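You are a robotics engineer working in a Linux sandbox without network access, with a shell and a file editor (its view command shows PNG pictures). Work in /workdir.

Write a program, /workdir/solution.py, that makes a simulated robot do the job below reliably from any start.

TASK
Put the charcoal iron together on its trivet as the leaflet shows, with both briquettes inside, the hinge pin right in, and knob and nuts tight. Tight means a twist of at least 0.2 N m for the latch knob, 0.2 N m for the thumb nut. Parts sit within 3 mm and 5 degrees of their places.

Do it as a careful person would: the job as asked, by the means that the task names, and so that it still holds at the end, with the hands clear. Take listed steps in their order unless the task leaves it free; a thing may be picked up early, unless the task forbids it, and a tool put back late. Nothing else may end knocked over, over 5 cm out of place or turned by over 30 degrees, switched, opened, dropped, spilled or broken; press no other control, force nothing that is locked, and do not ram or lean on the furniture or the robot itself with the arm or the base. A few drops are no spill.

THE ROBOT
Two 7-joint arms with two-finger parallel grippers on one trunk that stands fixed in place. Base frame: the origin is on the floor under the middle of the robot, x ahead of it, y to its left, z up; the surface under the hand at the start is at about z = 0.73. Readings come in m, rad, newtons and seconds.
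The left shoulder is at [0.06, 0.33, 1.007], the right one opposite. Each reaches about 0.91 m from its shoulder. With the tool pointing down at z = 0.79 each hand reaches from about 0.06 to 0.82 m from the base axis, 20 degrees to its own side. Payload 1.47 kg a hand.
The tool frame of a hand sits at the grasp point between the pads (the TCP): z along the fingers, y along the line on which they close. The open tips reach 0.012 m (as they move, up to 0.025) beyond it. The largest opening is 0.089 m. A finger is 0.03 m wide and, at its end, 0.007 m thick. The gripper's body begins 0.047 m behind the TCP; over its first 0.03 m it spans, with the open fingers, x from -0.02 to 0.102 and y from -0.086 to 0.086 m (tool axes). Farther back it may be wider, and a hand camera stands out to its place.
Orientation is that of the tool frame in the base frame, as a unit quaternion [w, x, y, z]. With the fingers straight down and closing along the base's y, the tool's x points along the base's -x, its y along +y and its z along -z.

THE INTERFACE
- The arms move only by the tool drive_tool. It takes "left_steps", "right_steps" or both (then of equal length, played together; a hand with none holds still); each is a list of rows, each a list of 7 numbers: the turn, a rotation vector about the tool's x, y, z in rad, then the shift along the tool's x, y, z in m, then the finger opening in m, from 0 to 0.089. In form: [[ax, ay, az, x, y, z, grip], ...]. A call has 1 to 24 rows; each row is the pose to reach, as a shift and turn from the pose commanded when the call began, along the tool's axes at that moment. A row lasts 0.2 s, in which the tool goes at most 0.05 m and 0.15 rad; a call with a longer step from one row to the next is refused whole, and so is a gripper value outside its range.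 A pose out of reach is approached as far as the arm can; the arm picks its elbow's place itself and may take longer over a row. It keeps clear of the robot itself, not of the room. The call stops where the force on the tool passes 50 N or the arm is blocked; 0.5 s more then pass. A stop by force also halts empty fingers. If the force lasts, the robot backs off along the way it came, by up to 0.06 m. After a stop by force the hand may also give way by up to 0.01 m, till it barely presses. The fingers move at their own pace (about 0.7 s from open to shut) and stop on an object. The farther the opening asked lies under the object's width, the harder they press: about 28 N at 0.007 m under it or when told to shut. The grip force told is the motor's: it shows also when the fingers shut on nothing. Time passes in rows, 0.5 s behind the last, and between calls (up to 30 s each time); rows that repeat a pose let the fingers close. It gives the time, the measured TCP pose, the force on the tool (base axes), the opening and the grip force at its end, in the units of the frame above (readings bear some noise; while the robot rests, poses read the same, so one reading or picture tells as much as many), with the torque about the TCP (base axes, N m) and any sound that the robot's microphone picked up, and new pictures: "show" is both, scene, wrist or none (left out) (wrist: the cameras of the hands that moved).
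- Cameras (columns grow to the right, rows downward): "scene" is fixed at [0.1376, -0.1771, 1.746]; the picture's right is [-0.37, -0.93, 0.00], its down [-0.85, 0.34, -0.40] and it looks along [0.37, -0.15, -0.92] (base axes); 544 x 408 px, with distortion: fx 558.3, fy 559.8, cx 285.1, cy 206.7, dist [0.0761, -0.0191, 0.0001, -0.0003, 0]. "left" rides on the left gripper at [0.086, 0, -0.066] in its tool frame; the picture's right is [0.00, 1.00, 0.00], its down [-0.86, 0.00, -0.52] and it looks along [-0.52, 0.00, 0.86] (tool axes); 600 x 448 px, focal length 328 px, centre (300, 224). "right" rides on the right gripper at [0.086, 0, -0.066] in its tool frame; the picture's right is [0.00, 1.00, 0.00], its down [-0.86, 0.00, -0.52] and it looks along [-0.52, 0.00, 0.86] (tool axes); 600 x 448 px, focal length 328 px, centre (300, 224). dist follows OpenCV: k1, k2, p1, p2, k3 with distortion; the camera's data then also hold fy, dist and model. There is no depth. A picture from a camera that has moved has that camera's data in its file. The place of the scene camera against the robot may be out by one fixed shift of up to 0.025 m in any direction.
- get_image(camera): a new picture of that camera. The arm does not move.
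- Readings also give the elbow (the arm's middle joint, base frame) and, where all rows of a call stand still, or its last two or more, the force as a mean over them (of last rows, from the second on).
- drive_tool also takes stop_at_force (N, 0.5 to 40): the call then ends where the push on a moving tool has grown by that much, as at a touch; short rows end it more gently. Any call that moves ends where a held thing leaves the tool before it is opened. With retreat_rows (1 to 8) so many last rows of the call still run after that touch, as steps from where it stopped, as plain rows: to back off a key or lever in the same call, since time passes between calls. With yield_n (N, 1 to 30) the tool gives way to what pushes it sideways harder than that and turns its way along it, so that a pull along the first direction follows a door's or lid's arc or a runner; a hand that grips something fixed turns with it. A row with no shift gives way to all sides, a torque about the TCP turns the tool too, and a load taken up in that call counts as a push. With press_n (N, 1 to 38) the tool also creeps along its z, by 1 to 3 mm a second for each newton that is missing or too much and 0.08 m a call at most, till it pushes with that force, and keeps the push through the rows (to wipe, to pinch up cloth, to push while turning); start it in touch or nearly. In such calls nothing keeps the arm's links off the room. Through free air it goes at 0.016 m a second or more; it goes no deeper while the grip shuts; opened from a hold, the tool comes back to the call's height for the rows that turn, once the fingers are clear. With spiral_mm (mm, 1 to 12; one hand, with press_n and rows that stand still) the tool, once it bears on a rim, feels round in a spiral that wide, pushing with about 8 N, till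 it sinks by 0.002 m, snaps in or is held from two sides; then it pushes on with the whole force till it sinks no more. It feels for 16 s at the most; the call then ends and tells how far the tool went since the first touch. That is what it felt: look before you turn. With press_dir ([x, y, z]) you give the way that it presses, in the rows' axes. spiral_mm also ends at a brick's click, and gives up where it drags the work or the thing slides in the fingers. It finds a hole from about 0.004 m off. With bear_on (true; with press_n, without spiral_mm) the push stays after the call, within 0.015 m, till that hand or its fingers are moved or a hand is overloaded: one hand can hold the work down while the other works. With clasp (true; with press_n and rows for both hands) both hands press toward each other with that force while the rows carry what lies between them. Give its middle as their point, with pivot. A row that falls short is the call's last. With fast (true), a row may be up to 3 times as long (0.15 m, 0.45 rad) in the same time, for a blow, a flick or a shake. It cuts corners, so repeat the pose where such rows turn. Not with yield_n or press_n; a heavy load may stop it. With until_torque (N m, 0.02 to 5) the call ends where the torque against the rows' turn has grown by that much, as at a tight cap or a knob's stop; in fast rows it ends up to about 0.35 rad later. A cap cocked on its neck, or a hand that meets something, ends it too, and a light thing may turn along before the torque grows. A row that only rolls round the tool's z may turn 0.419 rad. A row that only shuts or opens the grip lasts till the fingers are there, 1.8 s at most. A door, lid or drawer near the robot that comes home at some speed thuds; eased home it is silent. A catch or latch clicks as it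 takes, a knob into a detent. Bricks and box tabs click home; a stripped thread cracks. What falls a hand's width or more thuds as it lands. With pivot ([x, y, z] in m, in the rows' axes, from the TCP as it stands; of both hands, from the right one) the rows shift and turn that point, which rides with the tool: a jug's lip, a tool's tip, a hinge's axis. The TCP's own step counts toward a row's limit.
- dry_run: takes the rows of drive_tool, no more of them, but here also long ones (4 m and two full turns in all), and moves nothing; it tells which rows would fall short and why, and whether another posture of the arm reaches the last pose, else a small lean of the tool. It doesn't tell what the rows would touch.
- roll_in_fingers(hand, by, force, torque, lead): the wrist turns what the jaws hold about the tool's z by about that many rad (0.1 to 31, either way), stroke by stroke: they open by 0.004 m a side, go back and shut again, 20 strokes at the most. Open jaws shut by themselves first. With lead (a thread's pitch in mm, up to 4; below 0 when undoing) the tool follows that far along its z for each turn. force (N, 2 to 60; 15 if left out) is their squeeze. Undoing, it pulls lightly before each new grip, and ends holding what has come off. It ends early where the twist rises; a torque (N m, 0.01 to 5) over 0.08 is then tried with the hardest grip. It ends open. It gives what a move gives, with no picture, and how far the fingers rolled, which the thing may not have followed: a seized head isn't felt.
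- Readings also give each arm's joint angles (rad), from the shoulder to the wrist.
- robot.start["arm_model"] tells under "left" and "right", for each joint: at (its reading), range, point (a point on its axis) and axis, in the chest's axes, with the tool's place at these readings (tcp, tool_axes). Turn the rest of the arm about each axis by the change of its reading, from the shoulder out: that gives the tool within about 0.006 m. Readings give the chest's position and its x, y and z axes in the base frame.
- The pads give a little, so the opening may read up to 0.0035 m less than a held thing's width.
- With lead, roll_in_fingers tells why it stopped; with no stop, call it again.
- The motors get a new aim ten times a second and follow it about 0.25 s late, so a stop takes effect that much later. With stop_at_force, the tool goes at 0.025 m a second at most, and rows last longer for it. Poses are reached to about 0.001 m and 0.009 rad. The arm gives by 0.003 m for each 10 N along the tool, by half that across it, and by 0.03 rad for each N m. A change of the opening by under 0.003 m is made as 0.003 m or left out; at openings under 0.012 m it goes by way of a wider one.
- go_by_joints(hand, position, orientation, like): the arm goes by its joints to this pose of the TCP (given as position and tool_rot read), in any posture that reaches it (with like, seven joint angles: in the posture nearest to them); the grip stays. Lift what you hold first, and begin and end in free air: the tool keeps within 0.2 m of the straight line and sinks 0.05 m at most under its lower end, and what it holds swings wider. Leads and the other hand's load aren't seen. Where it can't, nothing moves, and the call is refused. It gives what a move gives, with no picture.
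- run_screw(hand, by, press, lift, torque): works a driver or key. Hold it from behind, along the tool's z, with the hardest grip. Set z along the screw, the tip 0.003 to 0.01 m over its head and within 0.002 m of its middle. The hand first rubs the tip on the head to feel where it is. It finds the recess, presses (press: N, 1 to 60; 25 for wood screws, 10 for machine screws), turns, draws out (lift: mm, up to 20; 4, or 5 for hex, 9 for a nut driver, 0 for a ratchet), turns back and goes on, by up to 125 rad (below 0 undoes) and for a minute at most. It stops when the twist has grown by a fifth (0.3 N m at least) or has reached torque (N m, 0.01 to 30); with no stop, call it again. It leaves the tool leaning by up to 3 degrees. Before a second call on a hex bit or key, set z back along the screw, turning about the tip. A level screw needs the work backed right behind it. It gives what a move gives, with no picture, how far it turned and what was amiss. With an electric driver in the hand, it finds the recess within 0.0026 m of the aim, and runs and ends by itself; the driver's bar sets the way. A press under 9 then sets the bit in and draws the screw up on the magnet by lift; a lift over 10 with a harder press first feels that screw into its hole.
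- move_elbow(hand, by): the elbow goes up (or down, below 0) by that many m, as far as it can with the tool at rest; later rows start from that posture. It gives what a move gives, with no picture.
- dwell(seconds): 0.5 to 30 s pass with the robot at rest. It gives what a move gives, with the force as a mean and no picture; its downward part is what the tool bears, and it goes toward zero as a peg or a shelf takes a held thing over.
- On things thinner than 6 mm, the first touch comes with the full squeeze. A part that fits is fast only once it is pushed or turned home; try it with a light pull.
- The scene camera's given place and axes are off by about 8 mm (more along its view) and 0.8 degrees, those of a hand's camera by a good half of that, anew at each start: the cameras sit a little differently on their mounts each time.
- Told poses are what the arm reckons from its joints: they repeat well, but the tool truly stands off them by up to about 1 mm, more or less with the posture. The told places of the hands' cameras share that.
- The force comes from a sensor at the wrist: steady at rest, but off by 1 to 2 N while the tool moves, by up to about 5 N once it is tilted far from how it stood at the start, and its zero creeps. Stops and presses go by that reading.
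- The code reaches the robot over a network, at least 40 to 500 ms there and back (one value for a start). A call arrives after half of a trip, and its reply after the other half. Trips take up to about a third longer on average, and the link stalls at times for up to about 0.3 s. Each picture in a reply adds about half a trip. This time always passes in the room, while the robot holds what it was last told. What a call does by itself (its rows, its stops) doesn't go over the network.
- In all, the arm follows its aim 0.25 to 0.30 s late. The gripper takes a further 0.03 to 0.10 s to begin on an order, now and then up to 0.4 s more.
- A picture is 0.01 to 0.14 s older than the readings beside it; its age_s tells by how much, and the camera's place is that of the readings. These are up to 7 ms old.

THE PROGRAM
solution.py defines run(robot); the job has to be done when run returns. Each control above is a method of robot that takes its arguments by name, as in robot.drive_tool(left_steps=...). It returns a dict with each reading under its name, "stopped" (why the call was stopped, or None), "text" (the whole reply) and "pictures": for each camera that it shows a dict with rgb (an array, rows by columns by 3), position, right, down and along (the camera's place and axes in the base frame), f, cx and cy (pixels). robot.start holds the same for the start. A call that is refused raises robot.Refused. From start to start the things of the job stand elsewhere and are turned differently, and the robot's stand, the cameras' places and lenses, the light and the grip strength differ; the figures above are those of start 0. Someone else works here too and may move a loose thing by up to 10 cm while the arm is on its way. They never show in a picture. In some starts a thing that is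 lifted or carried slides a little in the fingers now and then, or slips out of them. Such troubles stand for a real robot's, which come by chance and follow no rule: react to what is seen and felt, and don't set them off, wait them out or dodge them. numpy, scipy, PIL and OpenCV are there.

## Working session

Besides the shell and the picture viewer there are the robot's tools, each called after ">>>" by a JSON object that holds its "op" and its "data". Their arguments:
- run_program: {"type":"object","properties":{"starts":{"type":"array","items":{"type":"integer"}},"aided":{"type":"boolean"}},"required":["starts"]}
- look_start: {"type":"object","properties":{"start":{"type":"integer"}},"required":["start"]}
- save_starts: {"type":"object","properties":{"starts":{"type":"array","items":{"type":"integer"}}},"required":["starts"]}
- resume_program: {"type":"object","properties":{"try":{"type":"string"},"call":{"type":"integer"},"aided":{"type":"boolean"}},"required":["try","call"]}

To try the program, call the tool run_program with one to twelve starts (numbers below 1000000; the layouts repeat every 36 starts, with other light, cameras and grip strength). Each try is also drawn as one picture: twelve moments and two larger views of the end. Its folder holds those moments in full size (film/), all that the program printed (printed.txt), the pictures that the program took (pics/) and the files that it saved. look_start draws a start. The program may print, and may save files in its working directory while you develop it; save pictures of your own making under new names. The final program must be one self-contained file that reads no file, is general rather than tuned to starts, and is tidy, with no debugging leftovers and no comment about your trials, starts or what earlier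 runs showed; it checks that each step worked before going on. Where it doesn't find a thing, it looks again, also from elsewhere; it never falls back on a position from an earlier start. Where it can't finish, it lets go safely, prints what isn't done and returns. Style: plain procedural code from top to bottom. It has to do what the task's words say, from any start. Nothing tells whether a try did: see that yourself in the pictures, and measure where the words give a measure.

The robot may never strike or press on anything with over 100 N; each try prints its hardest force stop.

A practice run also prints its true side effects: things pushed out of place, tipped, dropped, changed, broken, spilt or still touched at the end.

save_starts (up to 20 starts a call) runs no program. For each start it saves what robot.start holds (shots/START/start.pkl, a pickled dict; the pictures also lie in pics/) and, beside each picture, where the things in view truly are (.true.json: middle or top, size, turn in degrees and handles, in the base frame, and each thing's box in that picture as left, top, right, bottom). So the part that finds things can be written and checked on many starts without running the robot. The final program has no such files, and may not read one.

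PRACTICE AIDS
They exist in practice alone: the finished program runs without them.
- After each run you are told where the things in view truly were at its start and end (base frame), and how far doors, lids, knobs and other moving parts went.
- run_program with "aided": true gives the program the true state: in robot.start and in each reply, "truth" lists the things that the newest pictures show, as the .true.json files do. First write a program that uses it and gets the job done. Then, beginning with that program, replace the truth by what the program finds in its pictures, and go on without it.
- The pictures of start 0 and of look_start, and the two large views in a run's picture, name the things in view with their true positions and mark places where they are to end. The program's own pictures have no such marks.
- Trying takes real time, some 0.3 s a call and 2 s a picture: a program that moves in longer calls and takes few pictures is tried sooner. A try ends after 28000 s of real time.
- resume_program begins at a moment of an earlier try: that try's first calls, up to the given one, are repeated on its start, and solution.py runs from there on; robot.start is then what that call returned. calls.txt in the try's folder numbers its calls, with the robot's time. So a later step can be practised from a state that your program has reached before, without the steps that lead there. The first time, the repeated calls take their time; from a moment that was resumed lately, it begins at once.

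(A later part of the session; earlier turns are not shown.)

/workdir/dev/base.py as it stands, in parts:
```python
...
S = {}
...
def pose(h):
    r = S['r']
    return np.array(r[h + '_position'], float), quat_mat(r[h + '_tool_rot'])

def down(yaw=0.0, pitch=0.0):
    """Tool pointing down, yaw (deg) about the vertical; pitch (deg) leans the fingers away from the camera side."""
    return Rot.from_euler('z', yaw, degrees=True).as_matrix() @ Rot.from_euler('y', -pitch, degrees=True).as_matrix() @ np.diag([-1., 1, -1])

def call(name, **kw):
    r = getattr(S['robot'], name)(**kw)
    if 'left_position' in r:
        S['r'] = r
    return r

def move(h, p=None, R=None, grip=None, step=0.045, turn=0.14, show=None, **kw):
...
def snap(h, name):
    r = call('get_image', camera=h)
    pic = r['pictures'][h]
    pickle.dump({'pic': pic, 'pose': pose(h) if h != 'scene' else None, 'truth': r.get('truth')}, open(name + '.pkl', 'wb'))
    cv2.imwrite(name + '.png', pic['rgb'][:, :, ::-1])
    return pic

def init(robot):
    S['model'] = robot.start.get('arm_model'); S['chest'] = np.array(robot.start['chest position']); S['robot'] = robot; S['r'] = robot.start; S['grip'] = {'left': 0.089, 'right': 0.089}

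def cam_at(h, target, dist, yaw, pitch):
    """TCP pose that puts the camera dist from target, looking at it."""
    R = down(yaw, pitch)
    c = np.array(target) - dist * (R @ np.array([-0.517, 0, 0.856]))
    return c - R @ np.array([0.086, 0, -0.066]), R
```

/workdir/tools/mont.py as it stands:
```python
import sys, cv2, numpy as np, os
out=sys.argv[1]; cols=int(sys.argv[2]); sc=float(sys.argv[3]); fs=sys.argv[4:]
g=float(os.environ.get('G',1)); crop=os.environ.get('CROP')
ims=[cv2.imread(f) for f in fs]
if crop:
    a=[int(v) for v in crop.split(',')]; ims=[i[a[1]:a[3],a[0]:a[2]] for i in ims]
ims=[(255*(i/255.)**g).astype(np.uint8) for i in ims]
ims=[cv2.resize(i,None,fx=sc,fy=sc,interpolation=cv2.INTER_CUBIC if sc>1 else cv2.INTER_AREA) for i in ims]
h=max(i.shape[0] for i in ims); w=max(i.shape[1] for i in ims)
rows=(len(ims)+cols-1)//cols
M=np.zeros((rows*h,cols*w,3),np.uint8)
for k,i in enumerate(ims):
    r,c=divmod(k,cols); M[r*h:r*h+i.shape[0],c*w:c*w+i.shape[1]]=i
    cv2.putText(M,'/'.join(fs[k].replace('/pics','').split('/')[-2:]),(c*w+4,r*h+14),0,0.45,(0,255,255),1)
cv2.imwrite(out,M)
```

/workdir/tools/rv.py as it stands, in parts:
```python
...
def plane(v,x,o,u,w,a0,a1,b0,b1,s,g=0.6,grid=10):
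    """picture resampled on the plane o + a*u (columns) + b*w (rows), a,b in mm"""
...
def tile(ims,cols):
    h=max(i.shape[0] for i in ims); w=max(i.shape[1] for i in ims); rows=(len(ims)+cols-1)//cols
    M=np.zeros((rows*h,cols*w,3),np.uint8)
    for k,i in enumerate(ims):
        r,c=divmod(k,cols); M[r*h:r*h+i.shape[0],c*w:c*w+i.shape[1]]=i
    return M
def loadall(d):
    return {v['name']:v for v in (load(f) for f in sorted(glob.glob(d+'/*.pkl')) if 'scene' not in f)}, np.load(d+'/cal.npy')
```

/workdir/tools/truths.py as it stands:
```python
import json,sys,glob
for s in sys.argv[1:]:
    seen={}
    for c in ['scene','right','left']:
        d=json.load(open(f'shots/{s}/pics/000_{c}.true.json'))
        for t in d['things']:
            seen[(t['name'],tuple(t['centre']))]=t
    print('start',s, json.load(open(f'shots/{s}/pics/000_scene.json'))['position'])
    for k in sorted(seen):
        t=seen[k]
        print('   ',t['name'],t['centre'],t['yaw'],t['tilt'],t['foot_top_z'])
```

View /workdir/tmp/a.png

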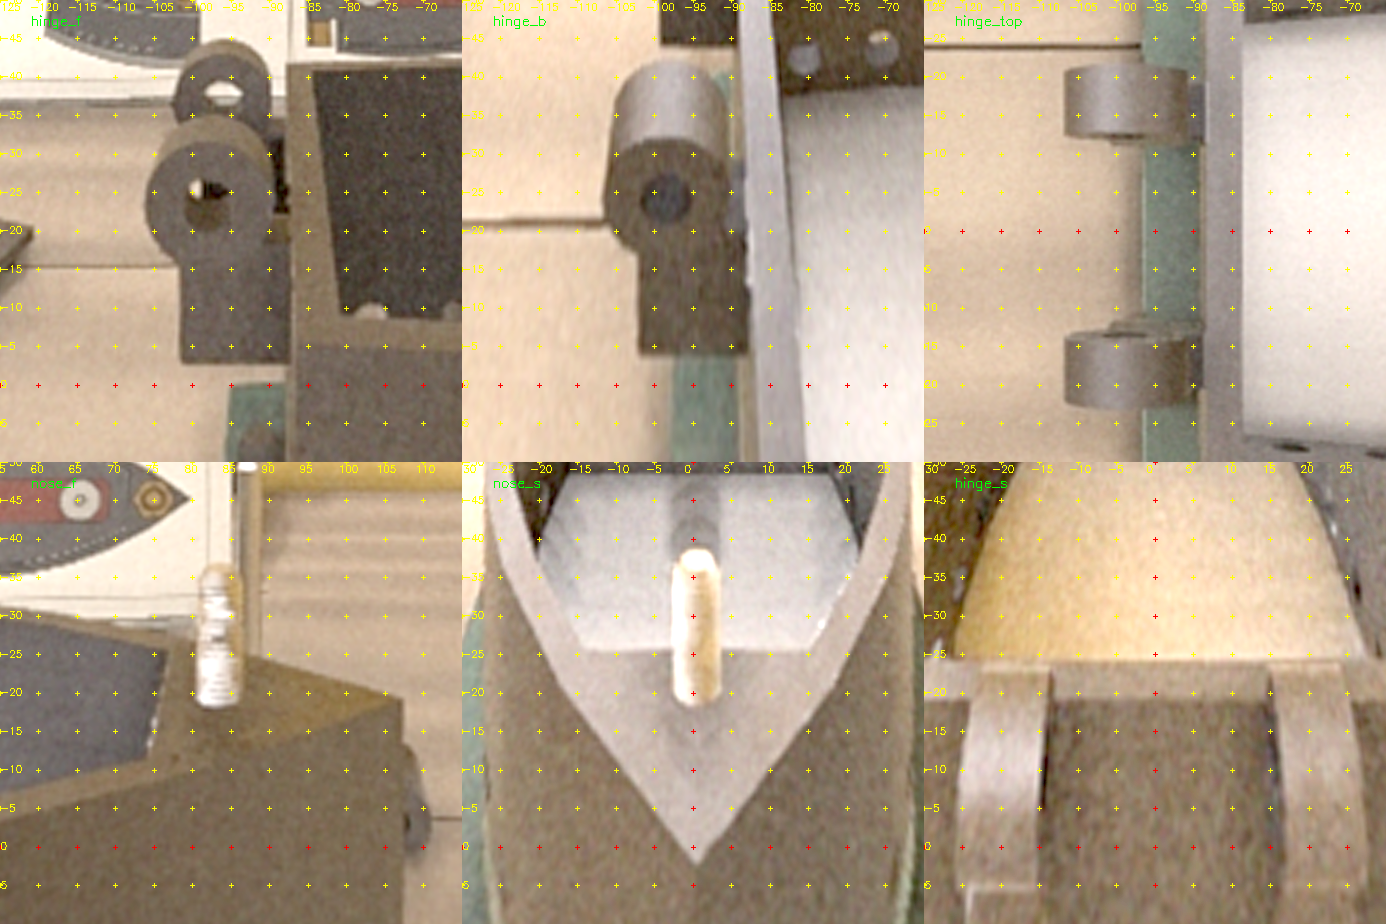

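View /workdir/tmp/b.png

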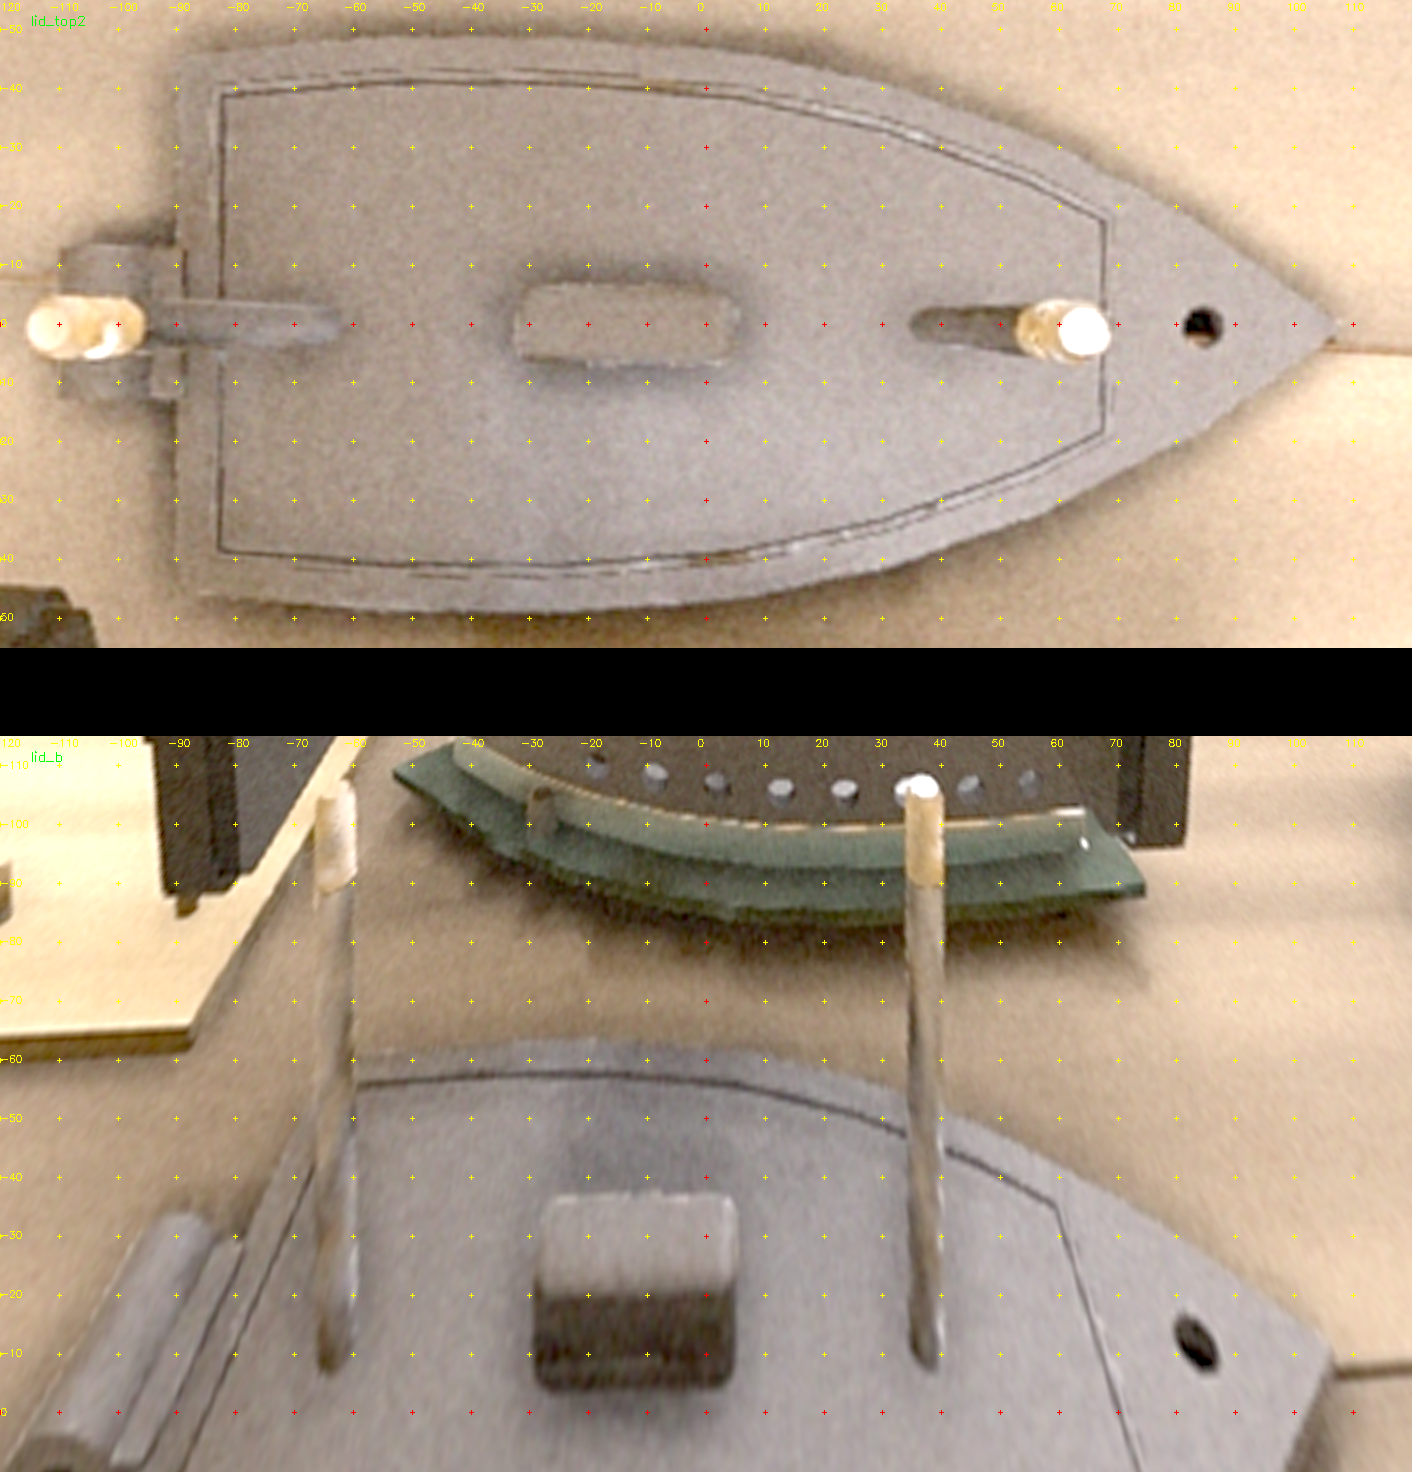

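```bash
cd /workdir; python3 - <<'E'
import sys; sys.path.insert(0,'tools')
from rv import *
V,x=loadall('runs/005_start0')
U=[0,-1,0]; Z=[0,0,-1]; X=[1,0,0]; Y=[0,1,0]
def ax(d):
    a=np.radians(d); return [np.cos(a),np.sin(a),0],[-np.sin(a),np.cos(a),0]
u,w=ax(160)
ims=[plane(V['grate_top'],x,[0.538,-0.069,0.742],u,w,-85,85,-50,50,0.22),
plane(V['grate_s'],x,[0.538,-0.069,0.73],u,Z,-85,85,-60,40,0.22),
plane(V['grate_s2'],x,[0.538,-0.069,0.73],u,Z,-85,85,-60,40,0.22),
plane(V['grate_b'],x,[0.538,-0.069,0.73],w,Z,-85,85,-60,40,0.22)]
u,w=ax(111)
ims+=[plane(V['handle_top'],x,[0.314,-0.525,0.756],u,w,-85,85,-30,30,0.22),plane(V['handle_s'],x,[0.314,-0.525,0.73],u,Z,-85,85,-50,20,0.22)]
cv2.imwrite('tmp/a.png',tile(ims,2)[:-120])
ims=[plane(V['pin_top'],x,[0.488,-0.57,0.746],X,Y,-40,40,-20,20,0.16,grid=5),
plane(V['pin_s'],x,[0.488,-0.57,0.746],X,Z,-40,40,-20,20,0.16,grid=5),
plane(V['knob_s'],x,[0.579,-0.607,0.73],ax(30)[0],Z,-40,40,-40,10,0.16,grid=5),
plane(V['nut_s'],x,[0.607,-0.468,0.73],Y,Z,-40,40,-35,15,0.16,grid=5),
plane(V['nut_s'],x,[0.607,-0.468,0.744],Y,X,-40,40,-25,25,0.16,grid=5),
plane(V['briq_top'],x,[0.38,-0.081,0.766],*ax(-132),-40,40,-25,25,0.16,grid=5),
plane(V['pillar_s'],x,[0.345,-0.422,0.73],X,Z,-40,40,-65,10,0.16,grid=5),
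plane(V['pillar_top'],x,[0.345,-0.422,0.786],X,Y,-40,40,-20,20,0.16,grid=5),
plane(V['lid_s1'],x,[0.591,-0.316,0.73]+np.array(ax(87)[0])*-0.0885,ax(87)[1],Z,-20,60,-40,25,0.16,grid=5),
]
cv2.imwrite('tmp/b.png',tile(ims,3))
E
```

```text
(no output)
```

View /workdir/tmp/a.png

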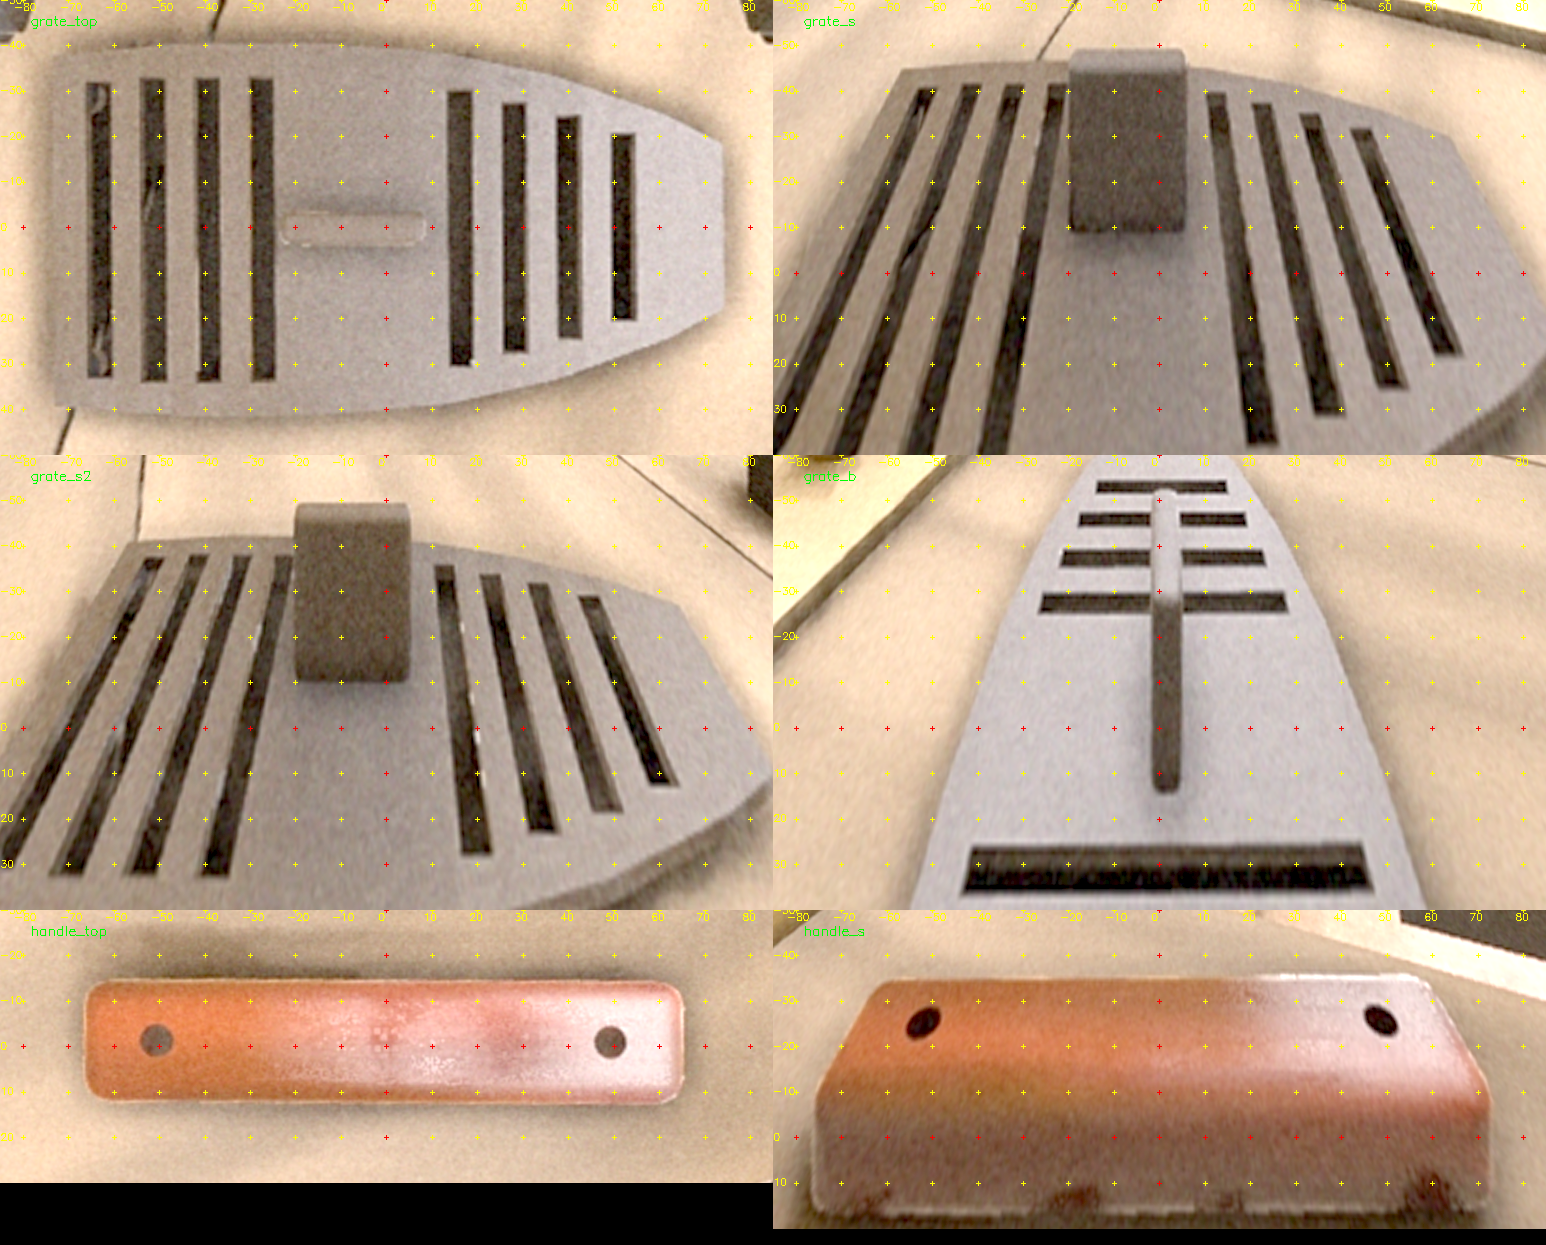

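View /workdir/tmp/b.png

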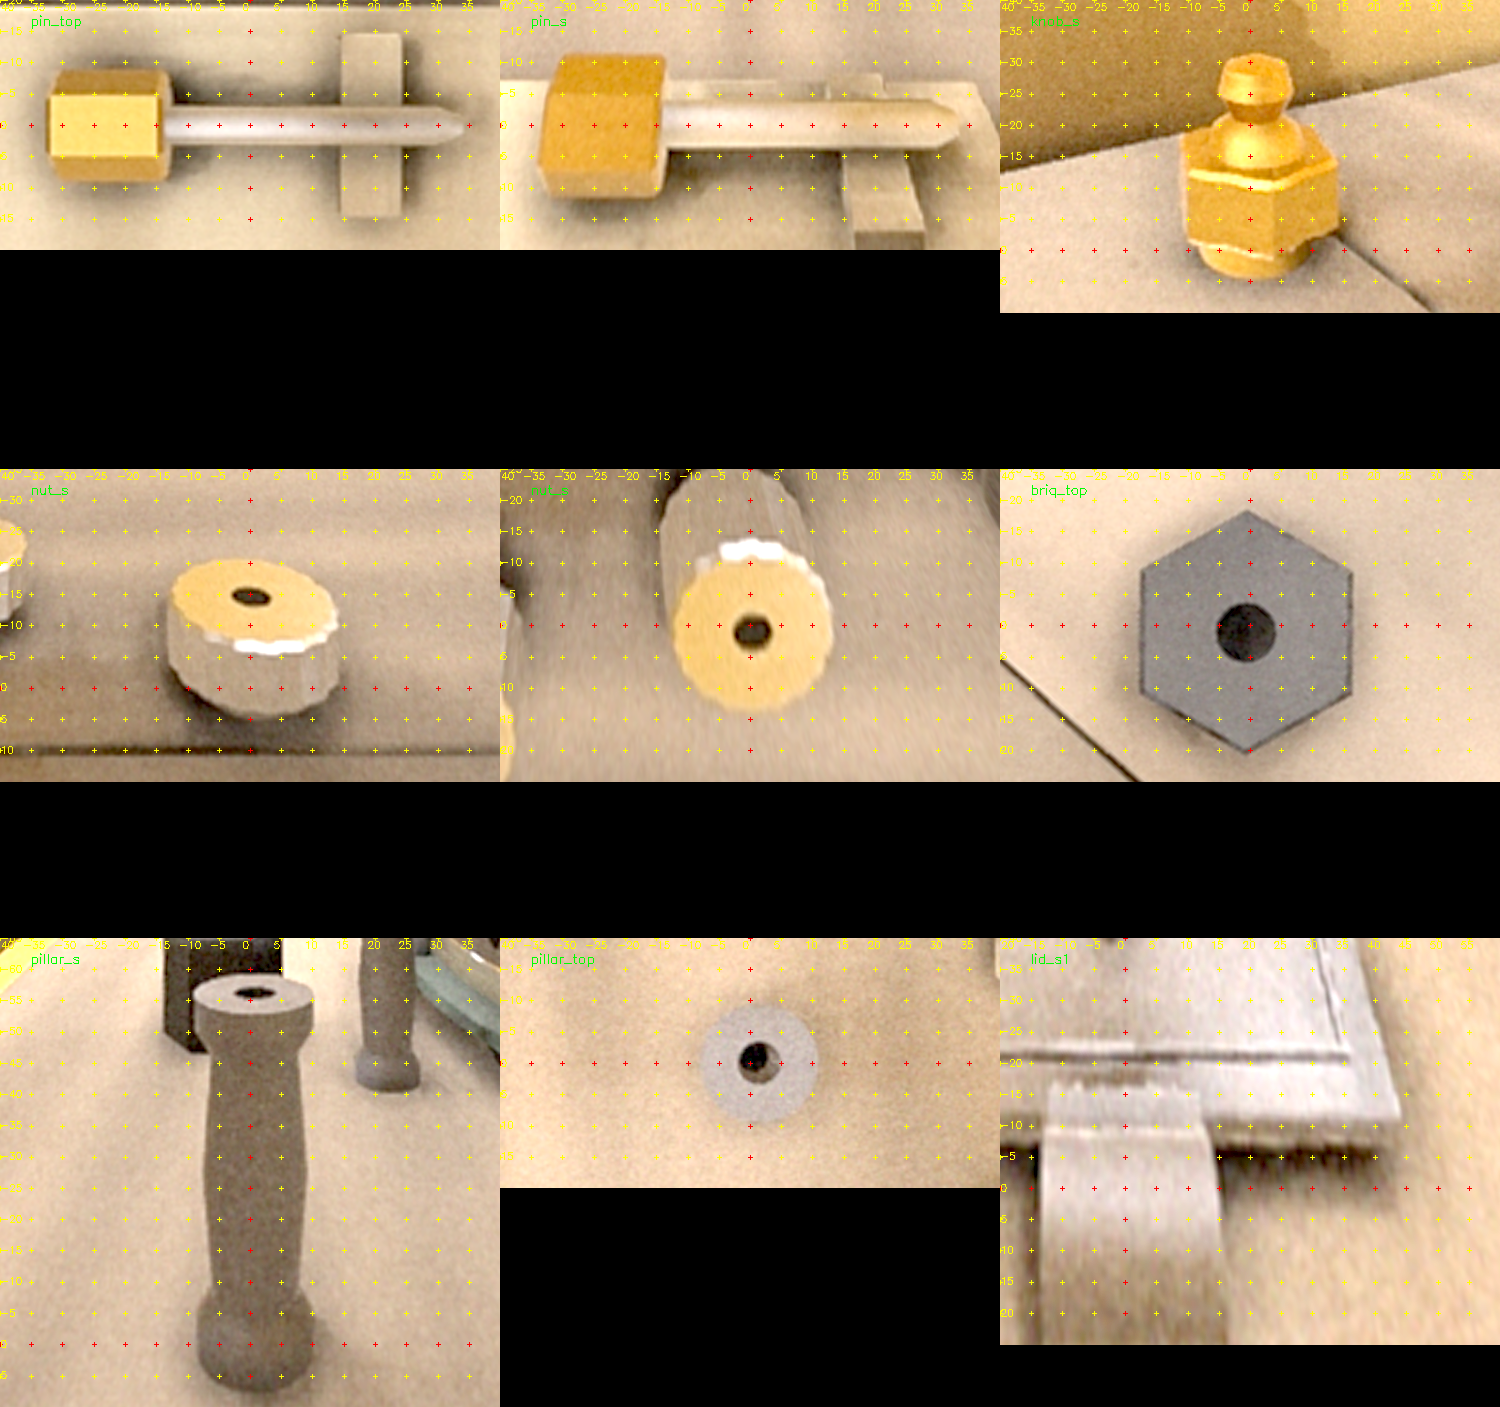

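```bash
cd /workdir
cat > dev/e4.py <<'E'
def run(robot):
    init(robot)
    move('left', [0.35, 0.35, 1.05])
    move('right', [0.45, -0.3, 1.05])
    for i, (t, d) in enumerate([([0.835, -0.19, 0.925], 0.16), ([0.835, -0.19, 0.925], 0.135), ([0.835, -0.10, 0.925], 0.14), ([0.835, -0.28, 0.925], 0.14), ([0.8, -0.1, 0.85], 0.15), ([0.77, -0.25, 0.78], 0.16)]):
        p, R = cam_at('right', t, d, 0, 15)
        p = p + [-0.015, 0, 0.015]
        move('right', p + [-0.06, 0, 0.04], R)
        r = move('right', p, R, stop_at_force=2)
        call('dwell', seconds=0.5)
        snap('right', 'leaf%d' % i)
    move('right', [0.5, -0.3, 0.95], down(0))
    for tgt in ([0.5, -0.3, 0.95], [0.51, -0.3, 0.95], [0.45, -0.35, 0.92], [0.4505, -0.35, 0.92]):
        for k in range(4):
            move('right', tgt, down(0))
            a = pose('right')[0]
            call('dwell', seconds=0.5)
            print(((a - tgt) * 1000).round(1), ((pose('right')[0] - tgt) * 1000).round(1), S['r']['right_tool_rot'], S['r']['right_contact_force'])
E
cat dev/base.py dev/kin.py dev/e4.py > solution.py
```

```text
(no output)
```

>>> {"op": "run_program", "data": {"starts": [0]}}

```text
start 0: the program ran to its end; ended at 80 s after 59 calls; force stops 0; side effects: none; picture: runs/006_start0/film.png
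truly, at the start (base frame, m): fire grate middle [0.538, -0.069, 0.754], turned 160.0 degrees; charcoal briquette middle [0.38, -0.081, 0.748], turned -132.0 degrees; charcoal briquette middle [0.334, -0.291, 0.748], turned 91.0 degrees; iron lid middle [0.591, -0.316, 0.783], turned 87.0 degrees; hinge pin middle [0.488, -0.57, 0.746], turned -90.0 degrees; handle pillar middle [0.383, -0.324, 0.758], turned 15.0 degrees; handle pillar middle [0.345, -0.422, 0.758], turned 32.0 degrees; wooden handle middle [0.314, -0.525, 0.743], turned 111.0 degrees; latch knob middle [0.579, -0.607, 0.745], turned -10.0 degrees; thumb nut middle [0.607, -0.468, 0.737], turned 101.0 degrees; thumb nut middle [0.625, -0.519, 0.737], turned 146.0 degrees; charcoal iron body middle [0.46, -0.293, 0.791], turned -90.0 degrees; pressure screw middle [0.505, 0.065, 0.767], turned -90.0 degrees; wing nut middle [0.435, 0.095, 0.749], turned -90.0 degrees; spacer tube middle [0.58, 0.05, 0.764], turned -90.0 degrees; crank middle [0.322, 0.13, 0.741], turned 0.0 degrees
truly, at the end (base frame, m): fire grate middle [0.538, -0.069, 0.754], turned 160.0 degrees; charcoal briquette middle [0.38, -0.081, 0.748], turned -132.0 degrees; charcoal briquette middle [0.334, -0.291, 0.748], turned 91.0 degrees; iron lid middle [0.591, -0.316, 0.783], turned 87.0 degrees; hinge pin middle [0.488, -0.57, 0.746], turned -90.0 degrees; handle pillar middle [0.383, -0.324, 0.758], turned 15.0 degrees; handle pillar middle [0.345, -0.422, 0.758], turned 32.0 degrees; wooden handle middle [0.314, -0.525, 0.743], turned 111.0 degrees; latch knob middle [0.579, -0.607, 0.745], turned -10.0 degrees; thumb nut middle [0.607, -0.468, 0.737], turned 101.0 degrees; thumb nut middle [0.625, -0.519, 0.737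], turned 146.0 degrees; charcoal iron body middle [0.46, -0.293, 0.791], turned -90.0 degrees; lower roller middle [0.404, 0.426, 0.759], turned -180.0 degrees; wing nut middle [0.435, 0.18, 0.749], turned -90.0 degrees; thick washer middle [0.515, 0.195, 0.749], turned -90.0 degrees; crank middle [0.322, 0.13, 0.741], turned 0.0 degrees
[ 0.1 -0.3 -0.2] [ 0.1 -0.2 -0.2] [-0.003, 0.0, 1.0, -0.001] [0.1, 0.1, -0.3]
[ 0.1 -0.2 -0.2] [ 0.1 -0.3 -0.2] [-0.003, 0.0, 1.0, -0.001] [-0.2, 0.0, -0.2]
[-0.1 -0.1  1. ] [-0.1 -0.2  1. ] [0.004, 0.0, 1.0, 0.002] [0.1, -0.2, -0.4]
[0.2 0.6 0.1] [0.3 0.8 0.1] [-0.003, 0.0, 1.0, -0.001] [-0.1, 0.0, -0.6]
[-0.2 -0.1 -0.7] [-0.4 -0.1 -0.7] [0.003, 0.0, 1.0, 0.002] [-0.1, -0.1, -0.2]
[-0.4 -0.1  0.5] [-0.4 -0.2  0.4] [0.002, 0.0, 1.0, -0.003] [-0.2, -0.1, -0.3]
[0.7 0.5 0.3] [0.7 0.4 0.2] [-0.003, 0.0, 1.0, -0.001] [0.1, -0.2, -0.1]
[ 0.6 -0.7  0.3] [ 0.6 -0.6  0.4] [-0.001, 0.0, 1.0, 0.003] [0.2, 0.1, -0.1]
[-1.3  0.1 -0.7] [-0.9  0.3 -0.6] [0.002, 0.001, 1.0, -0.003] [0.0, 0.2, -0.3]
[0.4 0.1 0.2] [0.3 0.1 0.4] [-0.001, 0.001, 1.0, 0.003] [-0.3, -0.2, -0.2]
[ 0.1 -0.6 -0.7] [ 0.3 -0.2 -0.7] [0.0, -0.003, 1.0, 0.0] [-0.1, 0.1, -0.2]
[ 0.  -0.2  0.2] [ 0.  -0.1  0.2] [0.0, 0.002, 1.0, 0.0] [-0.1, 0.0, -0.4]
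[-0.5 -0.1  0.2] [-0.5 -0.1  0.2] [0.0, 0.002, 1.0, 0.0] [-0.1, -0.2, -0.3]
[0.1 0.8 0.1] [0.1 0.7 0.1] [0.0, -0.003, 1.0, 0.0] [-0.1, 0.1, -0.1]
[ 0.6 -0.7  0. ] [ 0.5 -0.6  0.1] [0.0, 0.002, 1.0, 0.0] [0.0, 0.1, -0.2]
[-0.5  0.   0. ] [-0.4  0.   0. ] [0.0, 0.002, 1.0, 0.0] [-0.1, 0.1, -0.3]
```

```bash
cd /workdir; cat > dev/e5.py <<'E'
def run(robot):
    init(robot)
    move('left', [0.35, 0.35, 1.05])
    move('right', [0.5, -0.3, 0.95], down(0))
    call('dwell', seconds=0.5)
    p0, R0 = pose('right')
    tot = np.zeros(6)
    def step(d, n=1, **kw):
        d = np.array(d, float) * 1e-3
        tot[:] += d
        r = call('drive_tool', right_steps=[[*map(float, d), 0.089]] * n, show='none', **kw)
        p, R = pose('right')
        print((d * 1e3).round(1), n, 'err', (R0.T @ (p - p0) * 1e3 - tot[3:] * 1e3).round(1), (Rot.from_matrix(R0.T @ R).as_rotvec() * 1e3 - tot[:3] * 1e3).round(0), r['right_joint angles'], r['time'])
    for k in range(3): step([0] * 6)
    for k in range(8): step([0, 0, 0, 0.2, 0, 0])
    for k in range(5): step([0, 0, 0, -0.2, 0, 0], 3)
    for k in range(4): step([0, 0, 0, 0, 1, 0], 2)
    for k in range(4): step([0, 0, 0, 0, 0, 5], 2)
    for k in range(4): step([0, 0, 0, 0, 0, 5 * (-1) ** k], 2)
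    for k in range(4): step([0, 0, 2, 0, 0, 0], 2)
    for k in range(4): step([0, 0, 0, 0, 0, 2], 2, stop_at_force=3)
    for k in range(4): step([0, 0, 0, 0.2, 0, 0], 2, stop_at_force=3)
E
cat dev/base.py dev/kin.py dev/e5.py > solution.py;  cd runs/006_start0; G=0.6 python3 ../../tools/mont.py ../../tmp/m.png 3 0.9 leaf?.png
```

```text
(no output)
```

>>> {"op": "run_program", "data": {"starts": [0], "aided": true}}

```text
start 0: the program ran to its end; ended at 51 s after 43 calls; force stops 0; side effects: none; picture: runs/007_start0/film.png
truly, at the start (base frame, m): fire grate middle [0.538, -0.069, 0.754], turned 160.0 degrees; charcoal briquette middle [0.38, -0.081, 0.748], turned -132.0 degrees; charcoal briquette middle [0.334, -0.291, 0.748], turned 91.0 degrees; iron lid middle [0.591, -0.316, 0.783], turned 87.0 degrees; hinge pin middle [0.488, -0.57, 0.746], turned -90.0 degrees; handle pillar middle [0.383, -0.324, 0.758], turned 15.0 degrees; handle pillar middle [0.345, -0.422, 0.758], turned 32.0 degrees; wooden handle middle [0.314, -0.525, 0.743], turned 111.0 degrees; latch knob middle [0.579, -0.607, 0.745], turned -10.0 degrees; thumb nut middle [0.607, -0.468, 0.737], turned 101.0 degrees; thumb nut middle [0.625, -0.519, 0.737], turned 146.0 degrees; charcoal iron body middle [0.46, -0.293, 0.791], turned -90.0 degrees; pressure screw middle [0.505, 0.065, 0.767], turned -90.0 degrees; wing nut middle [0.435, 0.095, 0.749], turned -90.0 degrees; spacer tube middle [0.58, 0.05, 0.764], turned -90.0 degrees; crank middle [0.322, 0.13, 0.741], turned 0.0 degrees
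truly, at the end (base frame, m): fire grate middle [0.538, -0.069, 0.754], turned 160.0 degrees; charcoal briquette middle [0.38, -0.081, 0.748], turned -132.0 degrees; charcoal briquette middle [0.334, -0.291, 0.748], turned 91.0 degrees; iron lid middle [0.591, -0.316, 0.783], turned 87.0 degrees; hinge pin middle [0.488, -0.57, 0.746], turned -90.0 degrees; handle pillar middle [0.383, -0.324, 0.758], turned 15.0 degrees; wooden handle middle [0.314, -0.525, 0.743], turned 111.0 degrees; latch knob middle [0.579, -0.607, 0.745], turned -10.0 degrees; thumb nut middle [0.607, -0.468, 0.737], turned 101.0 degrees; thumb nut middle [0.625, -0.519, 0.737], turned 146.0 degrees; charcoal iron body middle [0.46, -0.293, 0.791], turned -90.0 degrees; lower roller middle [0.404, 0.426, 0.759], turned -180.0 degrees; leaflet middle [0.809, -0.156, 0.863], turned -87.0 degrees; wing nut middle [0.435, 0.18, 0.749], turned -90.0 degrees; thick washer middle [0.515, 0.195, 0.749], turned -90.0 degrees; crank middle [0.322, 0.13, 0.741], turned 0.0 degrees
5.8
[0. 0. 0. 0. 1. 0.] 2 err [-0.1  0.6  0. ] [0. 0. 0.] [-1.082, -0.182, 1.11, 2.175, 0.187, 1.056, 3.07] 26.9
[0. 0. 0. 0. 1. 0.] 2 err [-0.1 -0.5  0. ] [0. 0. 0.] [-1.082, -0.182, 1.11, 2.175, 0.187, 1.056, 3.07] 28.0
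[0. 0. 0. 0. 0. 5.] 2 err [-0.   0.  -0.1] [ 0.  0. -2.] [-1.129, -0.187, 1.157, 2.182, 0.197, 1.044, 3.063] 29.1
[0. 0. 0. 0. 0. 5.] 2 err [-0.2 -0.1 -0.4] [0. 0. 0.] [-1.134, -0.175, 1.168, 2.19, 0.187, 1.028, 3.072] 30.3
[0. 0. 0. 0. 0. 5.] 2 err [-0.4  0.3  0.2] [ 0.  0. -2.] [-1.189, -0.182, 1.222, 2.199, 0.201, 1.014, 3.061] 31.4
[0. 0. 0. 0. 0. 5.] 2 err [-0.5 -0.1  0.1] [0. 0. 0.] [-1.196, -0.166, 1.234, 2.208, 0.187, 0.998, 3.072] 32.6
[0. 0. 0. 0. 0. 5.] 2 err [ 0.3 -0.1 -0. ] [0. 2. 0.] [-1.237, -0.176, 1.274, 2.218, 0.204, 0.986, 3.06] 33.7
[ 0.  0.  0.  0.  0. -5.] 2 err [-0.4  0.2 -0.1] [0. 0. 0.] [-1.23, -0.187, 1.264, 2.208, 0.211, 1.002, 3.054] 34.8
[0. 0. 0. 0. 0. 5.] 2 err [-0.5  0.3 -0.2] [ 0.  2. -2.] [-1.279, -0.194, 1.311, 2.215, 0.225, 0.991, 3.044] 36.0
[ 0.  0.  0.  0.  0. -5.] 2 err [-0.1  0.   0.1] [0. 0. 0.] [-1.29, -0.229, 1.312, 2.206, 0.26, 1.011, 3.016] 37.1
[0. 0. 2. 0. 0. 0.] 2 err [-0.  -0.1  0.1] [ 0.  0. -2.] [-1.307, -0.244, 1.323, 2.206, 0.279, 1.014, 3.0] 38.2
[0. 0. 2. 0. 0. 0.] 2 err [-0.   0.   0.1] [ 0.  0. -4.] [-1.326, -0.262, 1.339, 2.204, 0.3, 1.021, 2.985] 39.4
[0. 0. 2. 0. 0. 0.] 2 err [-0.   0.   0.1] [0. 0. 2.] [-1.349, -0.288, 1.354, 2.203, 0.33, 1.028, 2.971] 40.5
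[0. 0. 2. 0. 0. 0.] 2 err [-0.   0.   0.2] [ 0.  0. -2.] [-1.377, -0.323, 1.372, 2.199, 0.368, 1.04, 2.941] 41.6
[0. 0. 0. 0. 0. 2.] 2 err [-0.1 -0.1  0.1] [ 0.  0. -0.] [-1.4, -0.347, 1.388, 2.201, 0.398, 1.044, 2.918] 42.8
[0. 0. 0. 0. 0. 2.] 2 err [-0.1 -0.2 -0.2] [ 0.  0. -0.] [-1.421, -0.375, 1.403, 2.203, 0.429, 1.049, 2.894] 43.9
[0. 0. 0. 0. 0. 2.] 2 err [ 0.1 -0.3  0.1] [ 0.  0. -0.] [-1.436, -0.4, 1.414, 2.203, 0.457, 1.052, 2.873] 45.0
[0. 0. 0. 0. 0. 2.] 2 err [-0.  -0.3  0.1] [ 0.  0. -0.] [-1.454, -0.426, 1.424, 2.204, 0.487, 1.058, 2.85] 46.2
[0.  0.  0.  0.2 0.  0. ] 2 err [-0.2 -0.1 -0. ] [ 0.  0. -0.] [-1.454, -0.426, 1.424, 2.204, 0.487, 1.058, 2.852] 47.3
[0.  0.  0.  0.2 0.  0. ] 2 err [-0.4 -0.1 -0. ] [ 0.  0. -0.] [-1.454, -0.426, 1.424, 2.204, 0.487, 1.058, 2.852] 48.5
[0.  0.  0.  0.2 0.  0. ] 2 err [-0.6 -0.1 -0. ] [ 0.  0. -0.] [-1.454, -0.426, 1.424, 2.204, 0.487, 1.058, 2.852] 49.6
[0.  0.  0.  0.2 0.  0. ] 2 err [0.1 0.6 0.1] [ 0.  0. -2.] [-1.447, -0.428, 1.419, 2.206, 0.489, 1.059, 2.85] 50.7
```

```bash
cd /workdir; cat runs/007_start0/printed.txt
```

```text
[0. 0. 0. 0. 0. 0.] 1 err [0. 0. 0.] [0. 0. 0.] [-1.087, -0.176, 1.108, 2.173, 0.182, 1.056, 3.065] 7.5
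[0. 0. 0. 0. 0. 0.] 1 err [0. 0. 0.] [0. 0. 0.] [-1.087, -0.176, 1.108, 2.173, 0.182, 1.056, 3.065] 8.4
[0. 0. 0. 0. 0. 0.] 1 err [0. 0. 0.] [0. 0. 0.] [-1.087, -0.176, 1.108, 2.173, 0.182, 1.056, 3.065] 9.3
[0.  0.  0.  0.2 0.  0. ] 1 err [-0.2  0.   0. ] [0. 0. 0.] [-1.087, -0.176, 1.108, 2.173, 0.182, 1.056, 3.065] 10.3
[0.  0.  0.  0.2 0.  0. ] 1 err [-0.4  0.   0. ] [0. 0. 0.] [-1.087, -0.176, 1.108, 2.173, 0.182, 1.056, 3.065] 11.2
[0.  0.  0.  0.2 0.  0. ] 1 err [-0.6  0.   0. ] [0. 0. 0.] [-1.087, -0.176, 1.108, 2.173, 0.182, 1.056, 3.065] 12.1
[0.  0.  0.  0.2 0.  0. ] 1 err [-0.   0.5  0. ] [0. 0. 0.] [-1.084, -0.183, 1.105, 2.176, 0.187, 1.056, 3.061] 13.1
[0.  0.  0.  0.2 0.  0. ] 1 err [-0.2  0.6 -0.1] [0. 0. 0.] [-1.084, -0.183, 1.105, 2.176, 0.187, 1.056, 3.061] 14.0
[0.  0.  0.  0.2 0.  0. ] 1 err [-0.4  0.6 -0.1] [0. 0. 0.] [-1.084, -0.183, 1.105, 2.176, 0.187, 1.056, 3.061] 14.9
[0.  0.  0.  0.2 0.  0. ] 1 err [-0.6  0.6 -0.1] [0. 0. 0.] [-1.084, -0.183, 1.105, 2.176, 0.187, 1.056, 3.061] 15.9
[0.  0.  0.  0.2 0.  0. ] 1 err [-0.8  0.6 -0.1] [0. 0. 0.] [-1.084, -0.183, 1.105, 2.176, 0.187, 1.056, 3.061] 16.8
[ 0.   0.   0.  -0.2  0.   0. ] 3 err [-0.6  0.6 -0.1] [0. 0. 0.] [-1.084, -0.183, 1.105, 2.176, 0.187, 1.056, 3.061] 18.1
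[ 0.   0.   0.  -0.2  0.   0. ] 3 err [-0.4  0.6 -0.1] [0. 0. 0.] [-1.084, -0.183, 1.105, 2.176, 0.187, 1.056, 3.061] 19.5
[ 0.   0.   0.  -0.2  0.   0. ] 3 err [-0.2  0.6 -0.1] [0. 0. 0.] [-1.084, -0.183, 1.105, 2.176, 0.187, 1.056, 3.061] 20.8
[ 0.   0.   0.  -0.2  0.   0. ] 3 err [-0.   0.6 -0.1] [0. 0. 0.] [-1.084, -0.183, 1.105, 2.176, 0.187, 1.056, 3.061] 22.1
[ 0.   0.   0.  -0.2  0.   0. ] 3 err [ 0.2  0.6 -0.1] [0. 0. 0.] [-1.084, -0.183, 1.105, 2.176, 0.187, 1.056, 3.061] 23.5
[0. 0. 0. 0. 1. 0.] 2 err [-0.1  0.2 -0.2] [ 0.  0. -2.] [-1.084, -0.18, 1.108, 2.175, 0.185, 1.056, 3.065] 24.6
[0. 0. 0. 0. 1. 0.] 2 err [-0.6  0.2 -0.3] [ 0.  0. -2.] [-1.084, -0.178, 1.11, 2.173, 0.183, 1.056, 3.07] 25.8
[0. 0. 0. 0. 1. 0.] 2 err [-0.1  0.6  0. ] [0. 0. 0.] [-1.082, -0.182, 1.11, 2.175, 0.187, 1.056, 3.07] 26.9
[0. 0. 0. 0. 1. 0.] 2 err [-0.1 -0.5  0. ] [0. 0. 0.] [-1.082, -0.182, 1.11, 2.175, 0.187, 1.056, 3.07] 28.0
[0. 0. 0. 0. 0. 5.] 2 err [-0.   0.  -0.1] [ 0.  0. -2.] [-1.129, -0.187, 1.157, 2.182, 0.197, 1.044, 3.063] 29.1
[0. 0. 0. 0. 0. 5.] 2 err [-0.2 -0.1 -0.4] [0. 0. 0.] [-1.134, -0.175, 1.168, 2.19, 0.187, 1.028, 3.072] 30.3
[0. 0. 0. 0. 0. 5.] 2 err [-0.4  0.3  0.2] [ 0.  0. -2.] [-1.189, -0.182, 1.222, 2.199, 0.201, 1.014, 3.061] 31.4
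[0. 0. 0. 0. 0. 5.] 2 err [-0.5 -0.1  0.1] [0. 0. 0.] [-1.196, -0.166, 1.234, 2.208, 0.187, 0.998, 3.072] 32.6
[0. 0. 0. 0. 0. 5.] 2 err [ 0.3 -0.1 -0. ] [0. 2. 0.] [-1.237, -0.176, 1.274, 2.218, 0.204, 0.986, 3.06] 33.7
[ 0.  0.  0.  0.  0. -5.] 2 err [-0.4  0.2 -0.1] [0. 0. 0.] [-1.23, -0.187, 1.264, 2.208, 0.211, 1.002, 3.054] 34.8
[0. 0. 0. 0. 0. 5.] 2 err [-0.5  0.3 -0.2] [ 0.  2. -2.] [-1.279, -0.194, 1.311, 2.215, 0.225, 0.991, 3.044] 36.0
[ 0.  0.  0.  0.  0. -5.] 2 err [-0.1  0.   0.1] [0. 0. 0.] [-1.29, -0.229, 1.312, 2.206, 0.26, 1.011, 3.016] 37.1
[0. 0. 2. 0. 0. 0.] 2 err [-0.  -0.1  0.1] [ 0.  0. -2.] [-1.307, -0.244, 1.323, 2.206, 0.279, 1.014, 3.0] 38.2
[0. 0. 2. 0. 0. 0.] 2 err [-0.   0.   0.1] [ 0.  0. -4.] [-1.326, -0.262, 1.339, 2.204, 0.3, 1.021, 2.985] 39.4
[0. 0. 2. 0. 0. 0.] 2 err [-0.   0.   0.1] [0. 0. 2.] [-1.349, -0.288, 1.354, 2.203, 0.33, 1.028, 2.971] 40.5
[0. 0. 2. 0. 0. 0.] 2 err [-0.   0.   0.2] [ 0.  0. -2.] [-1.377, -0.323, 1.372, 2.199, 0.368, 1.04, 2.941] 41.6
[0. 0. 0. 0. 0. 2.] 2 err [-0.1 -0.1  0.1] [ 0.  0. -0.] [-1.4, -0.347, 1.388, 2.201, 0.398, 1.044, 2.918] 42.8
[0. 0. 0. 0. 0. 2.] 2 err [-0.1 -0.2 -0.2] [ 0.  0. -0.] [-1.421, -0.375, 1.403, 2.203, 0.429, 1.049, 2.894] 43.9
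[0. 0. 0. 0. 0. 2.] 2 err [ 0.1 -0.3  0.1] [ 0.  0. -0.] [-1.436, -0.4, 1.414, 2.203, 0.457, 1.052, 2.873] 45.0
[0. 0. 0. 0. 0. 2.] 2 err [-0.  -0.3  0.1] [ 0.  0. -0.] [-1.454, -0.426, 1.424, 2.204, 0.487, 1.058, 2.85] 46.2
[0.  0.  0.  0.2 0.  0. ] 2 err [-0.2 -0.1 -0. ] [ 0.  0. -0.] [-1.454, -0.426, 1.424, 2.204, 0.487, 1.058, 2.852] 47.3
[0.  0.  0.  0.2 0.  0. ] 2 err [-0.4 -0.1 -0. ] [ 0.  0. -0.] [-1.454, -0.426, 1.424, 2.204, 0.487, 1.058, 2.852] 48.5
[0.  0.  0.  0.2 0.  0. ] 2 err [-0.6 -0.1 -0. ] [ 0.  0. -0.] [-1.454, -0.426, 1.424, 2.204, 0.487, 1.058, 2.852] 49.6
[0.  0.  0.  0.2 0.  0. ] 2 err [0.1 0.6 0.1] [ 0.  0. -2.] [-1.447, -0.428, 1.419, 2.206, 0.489, 1.059, 2.85] 50.7
```

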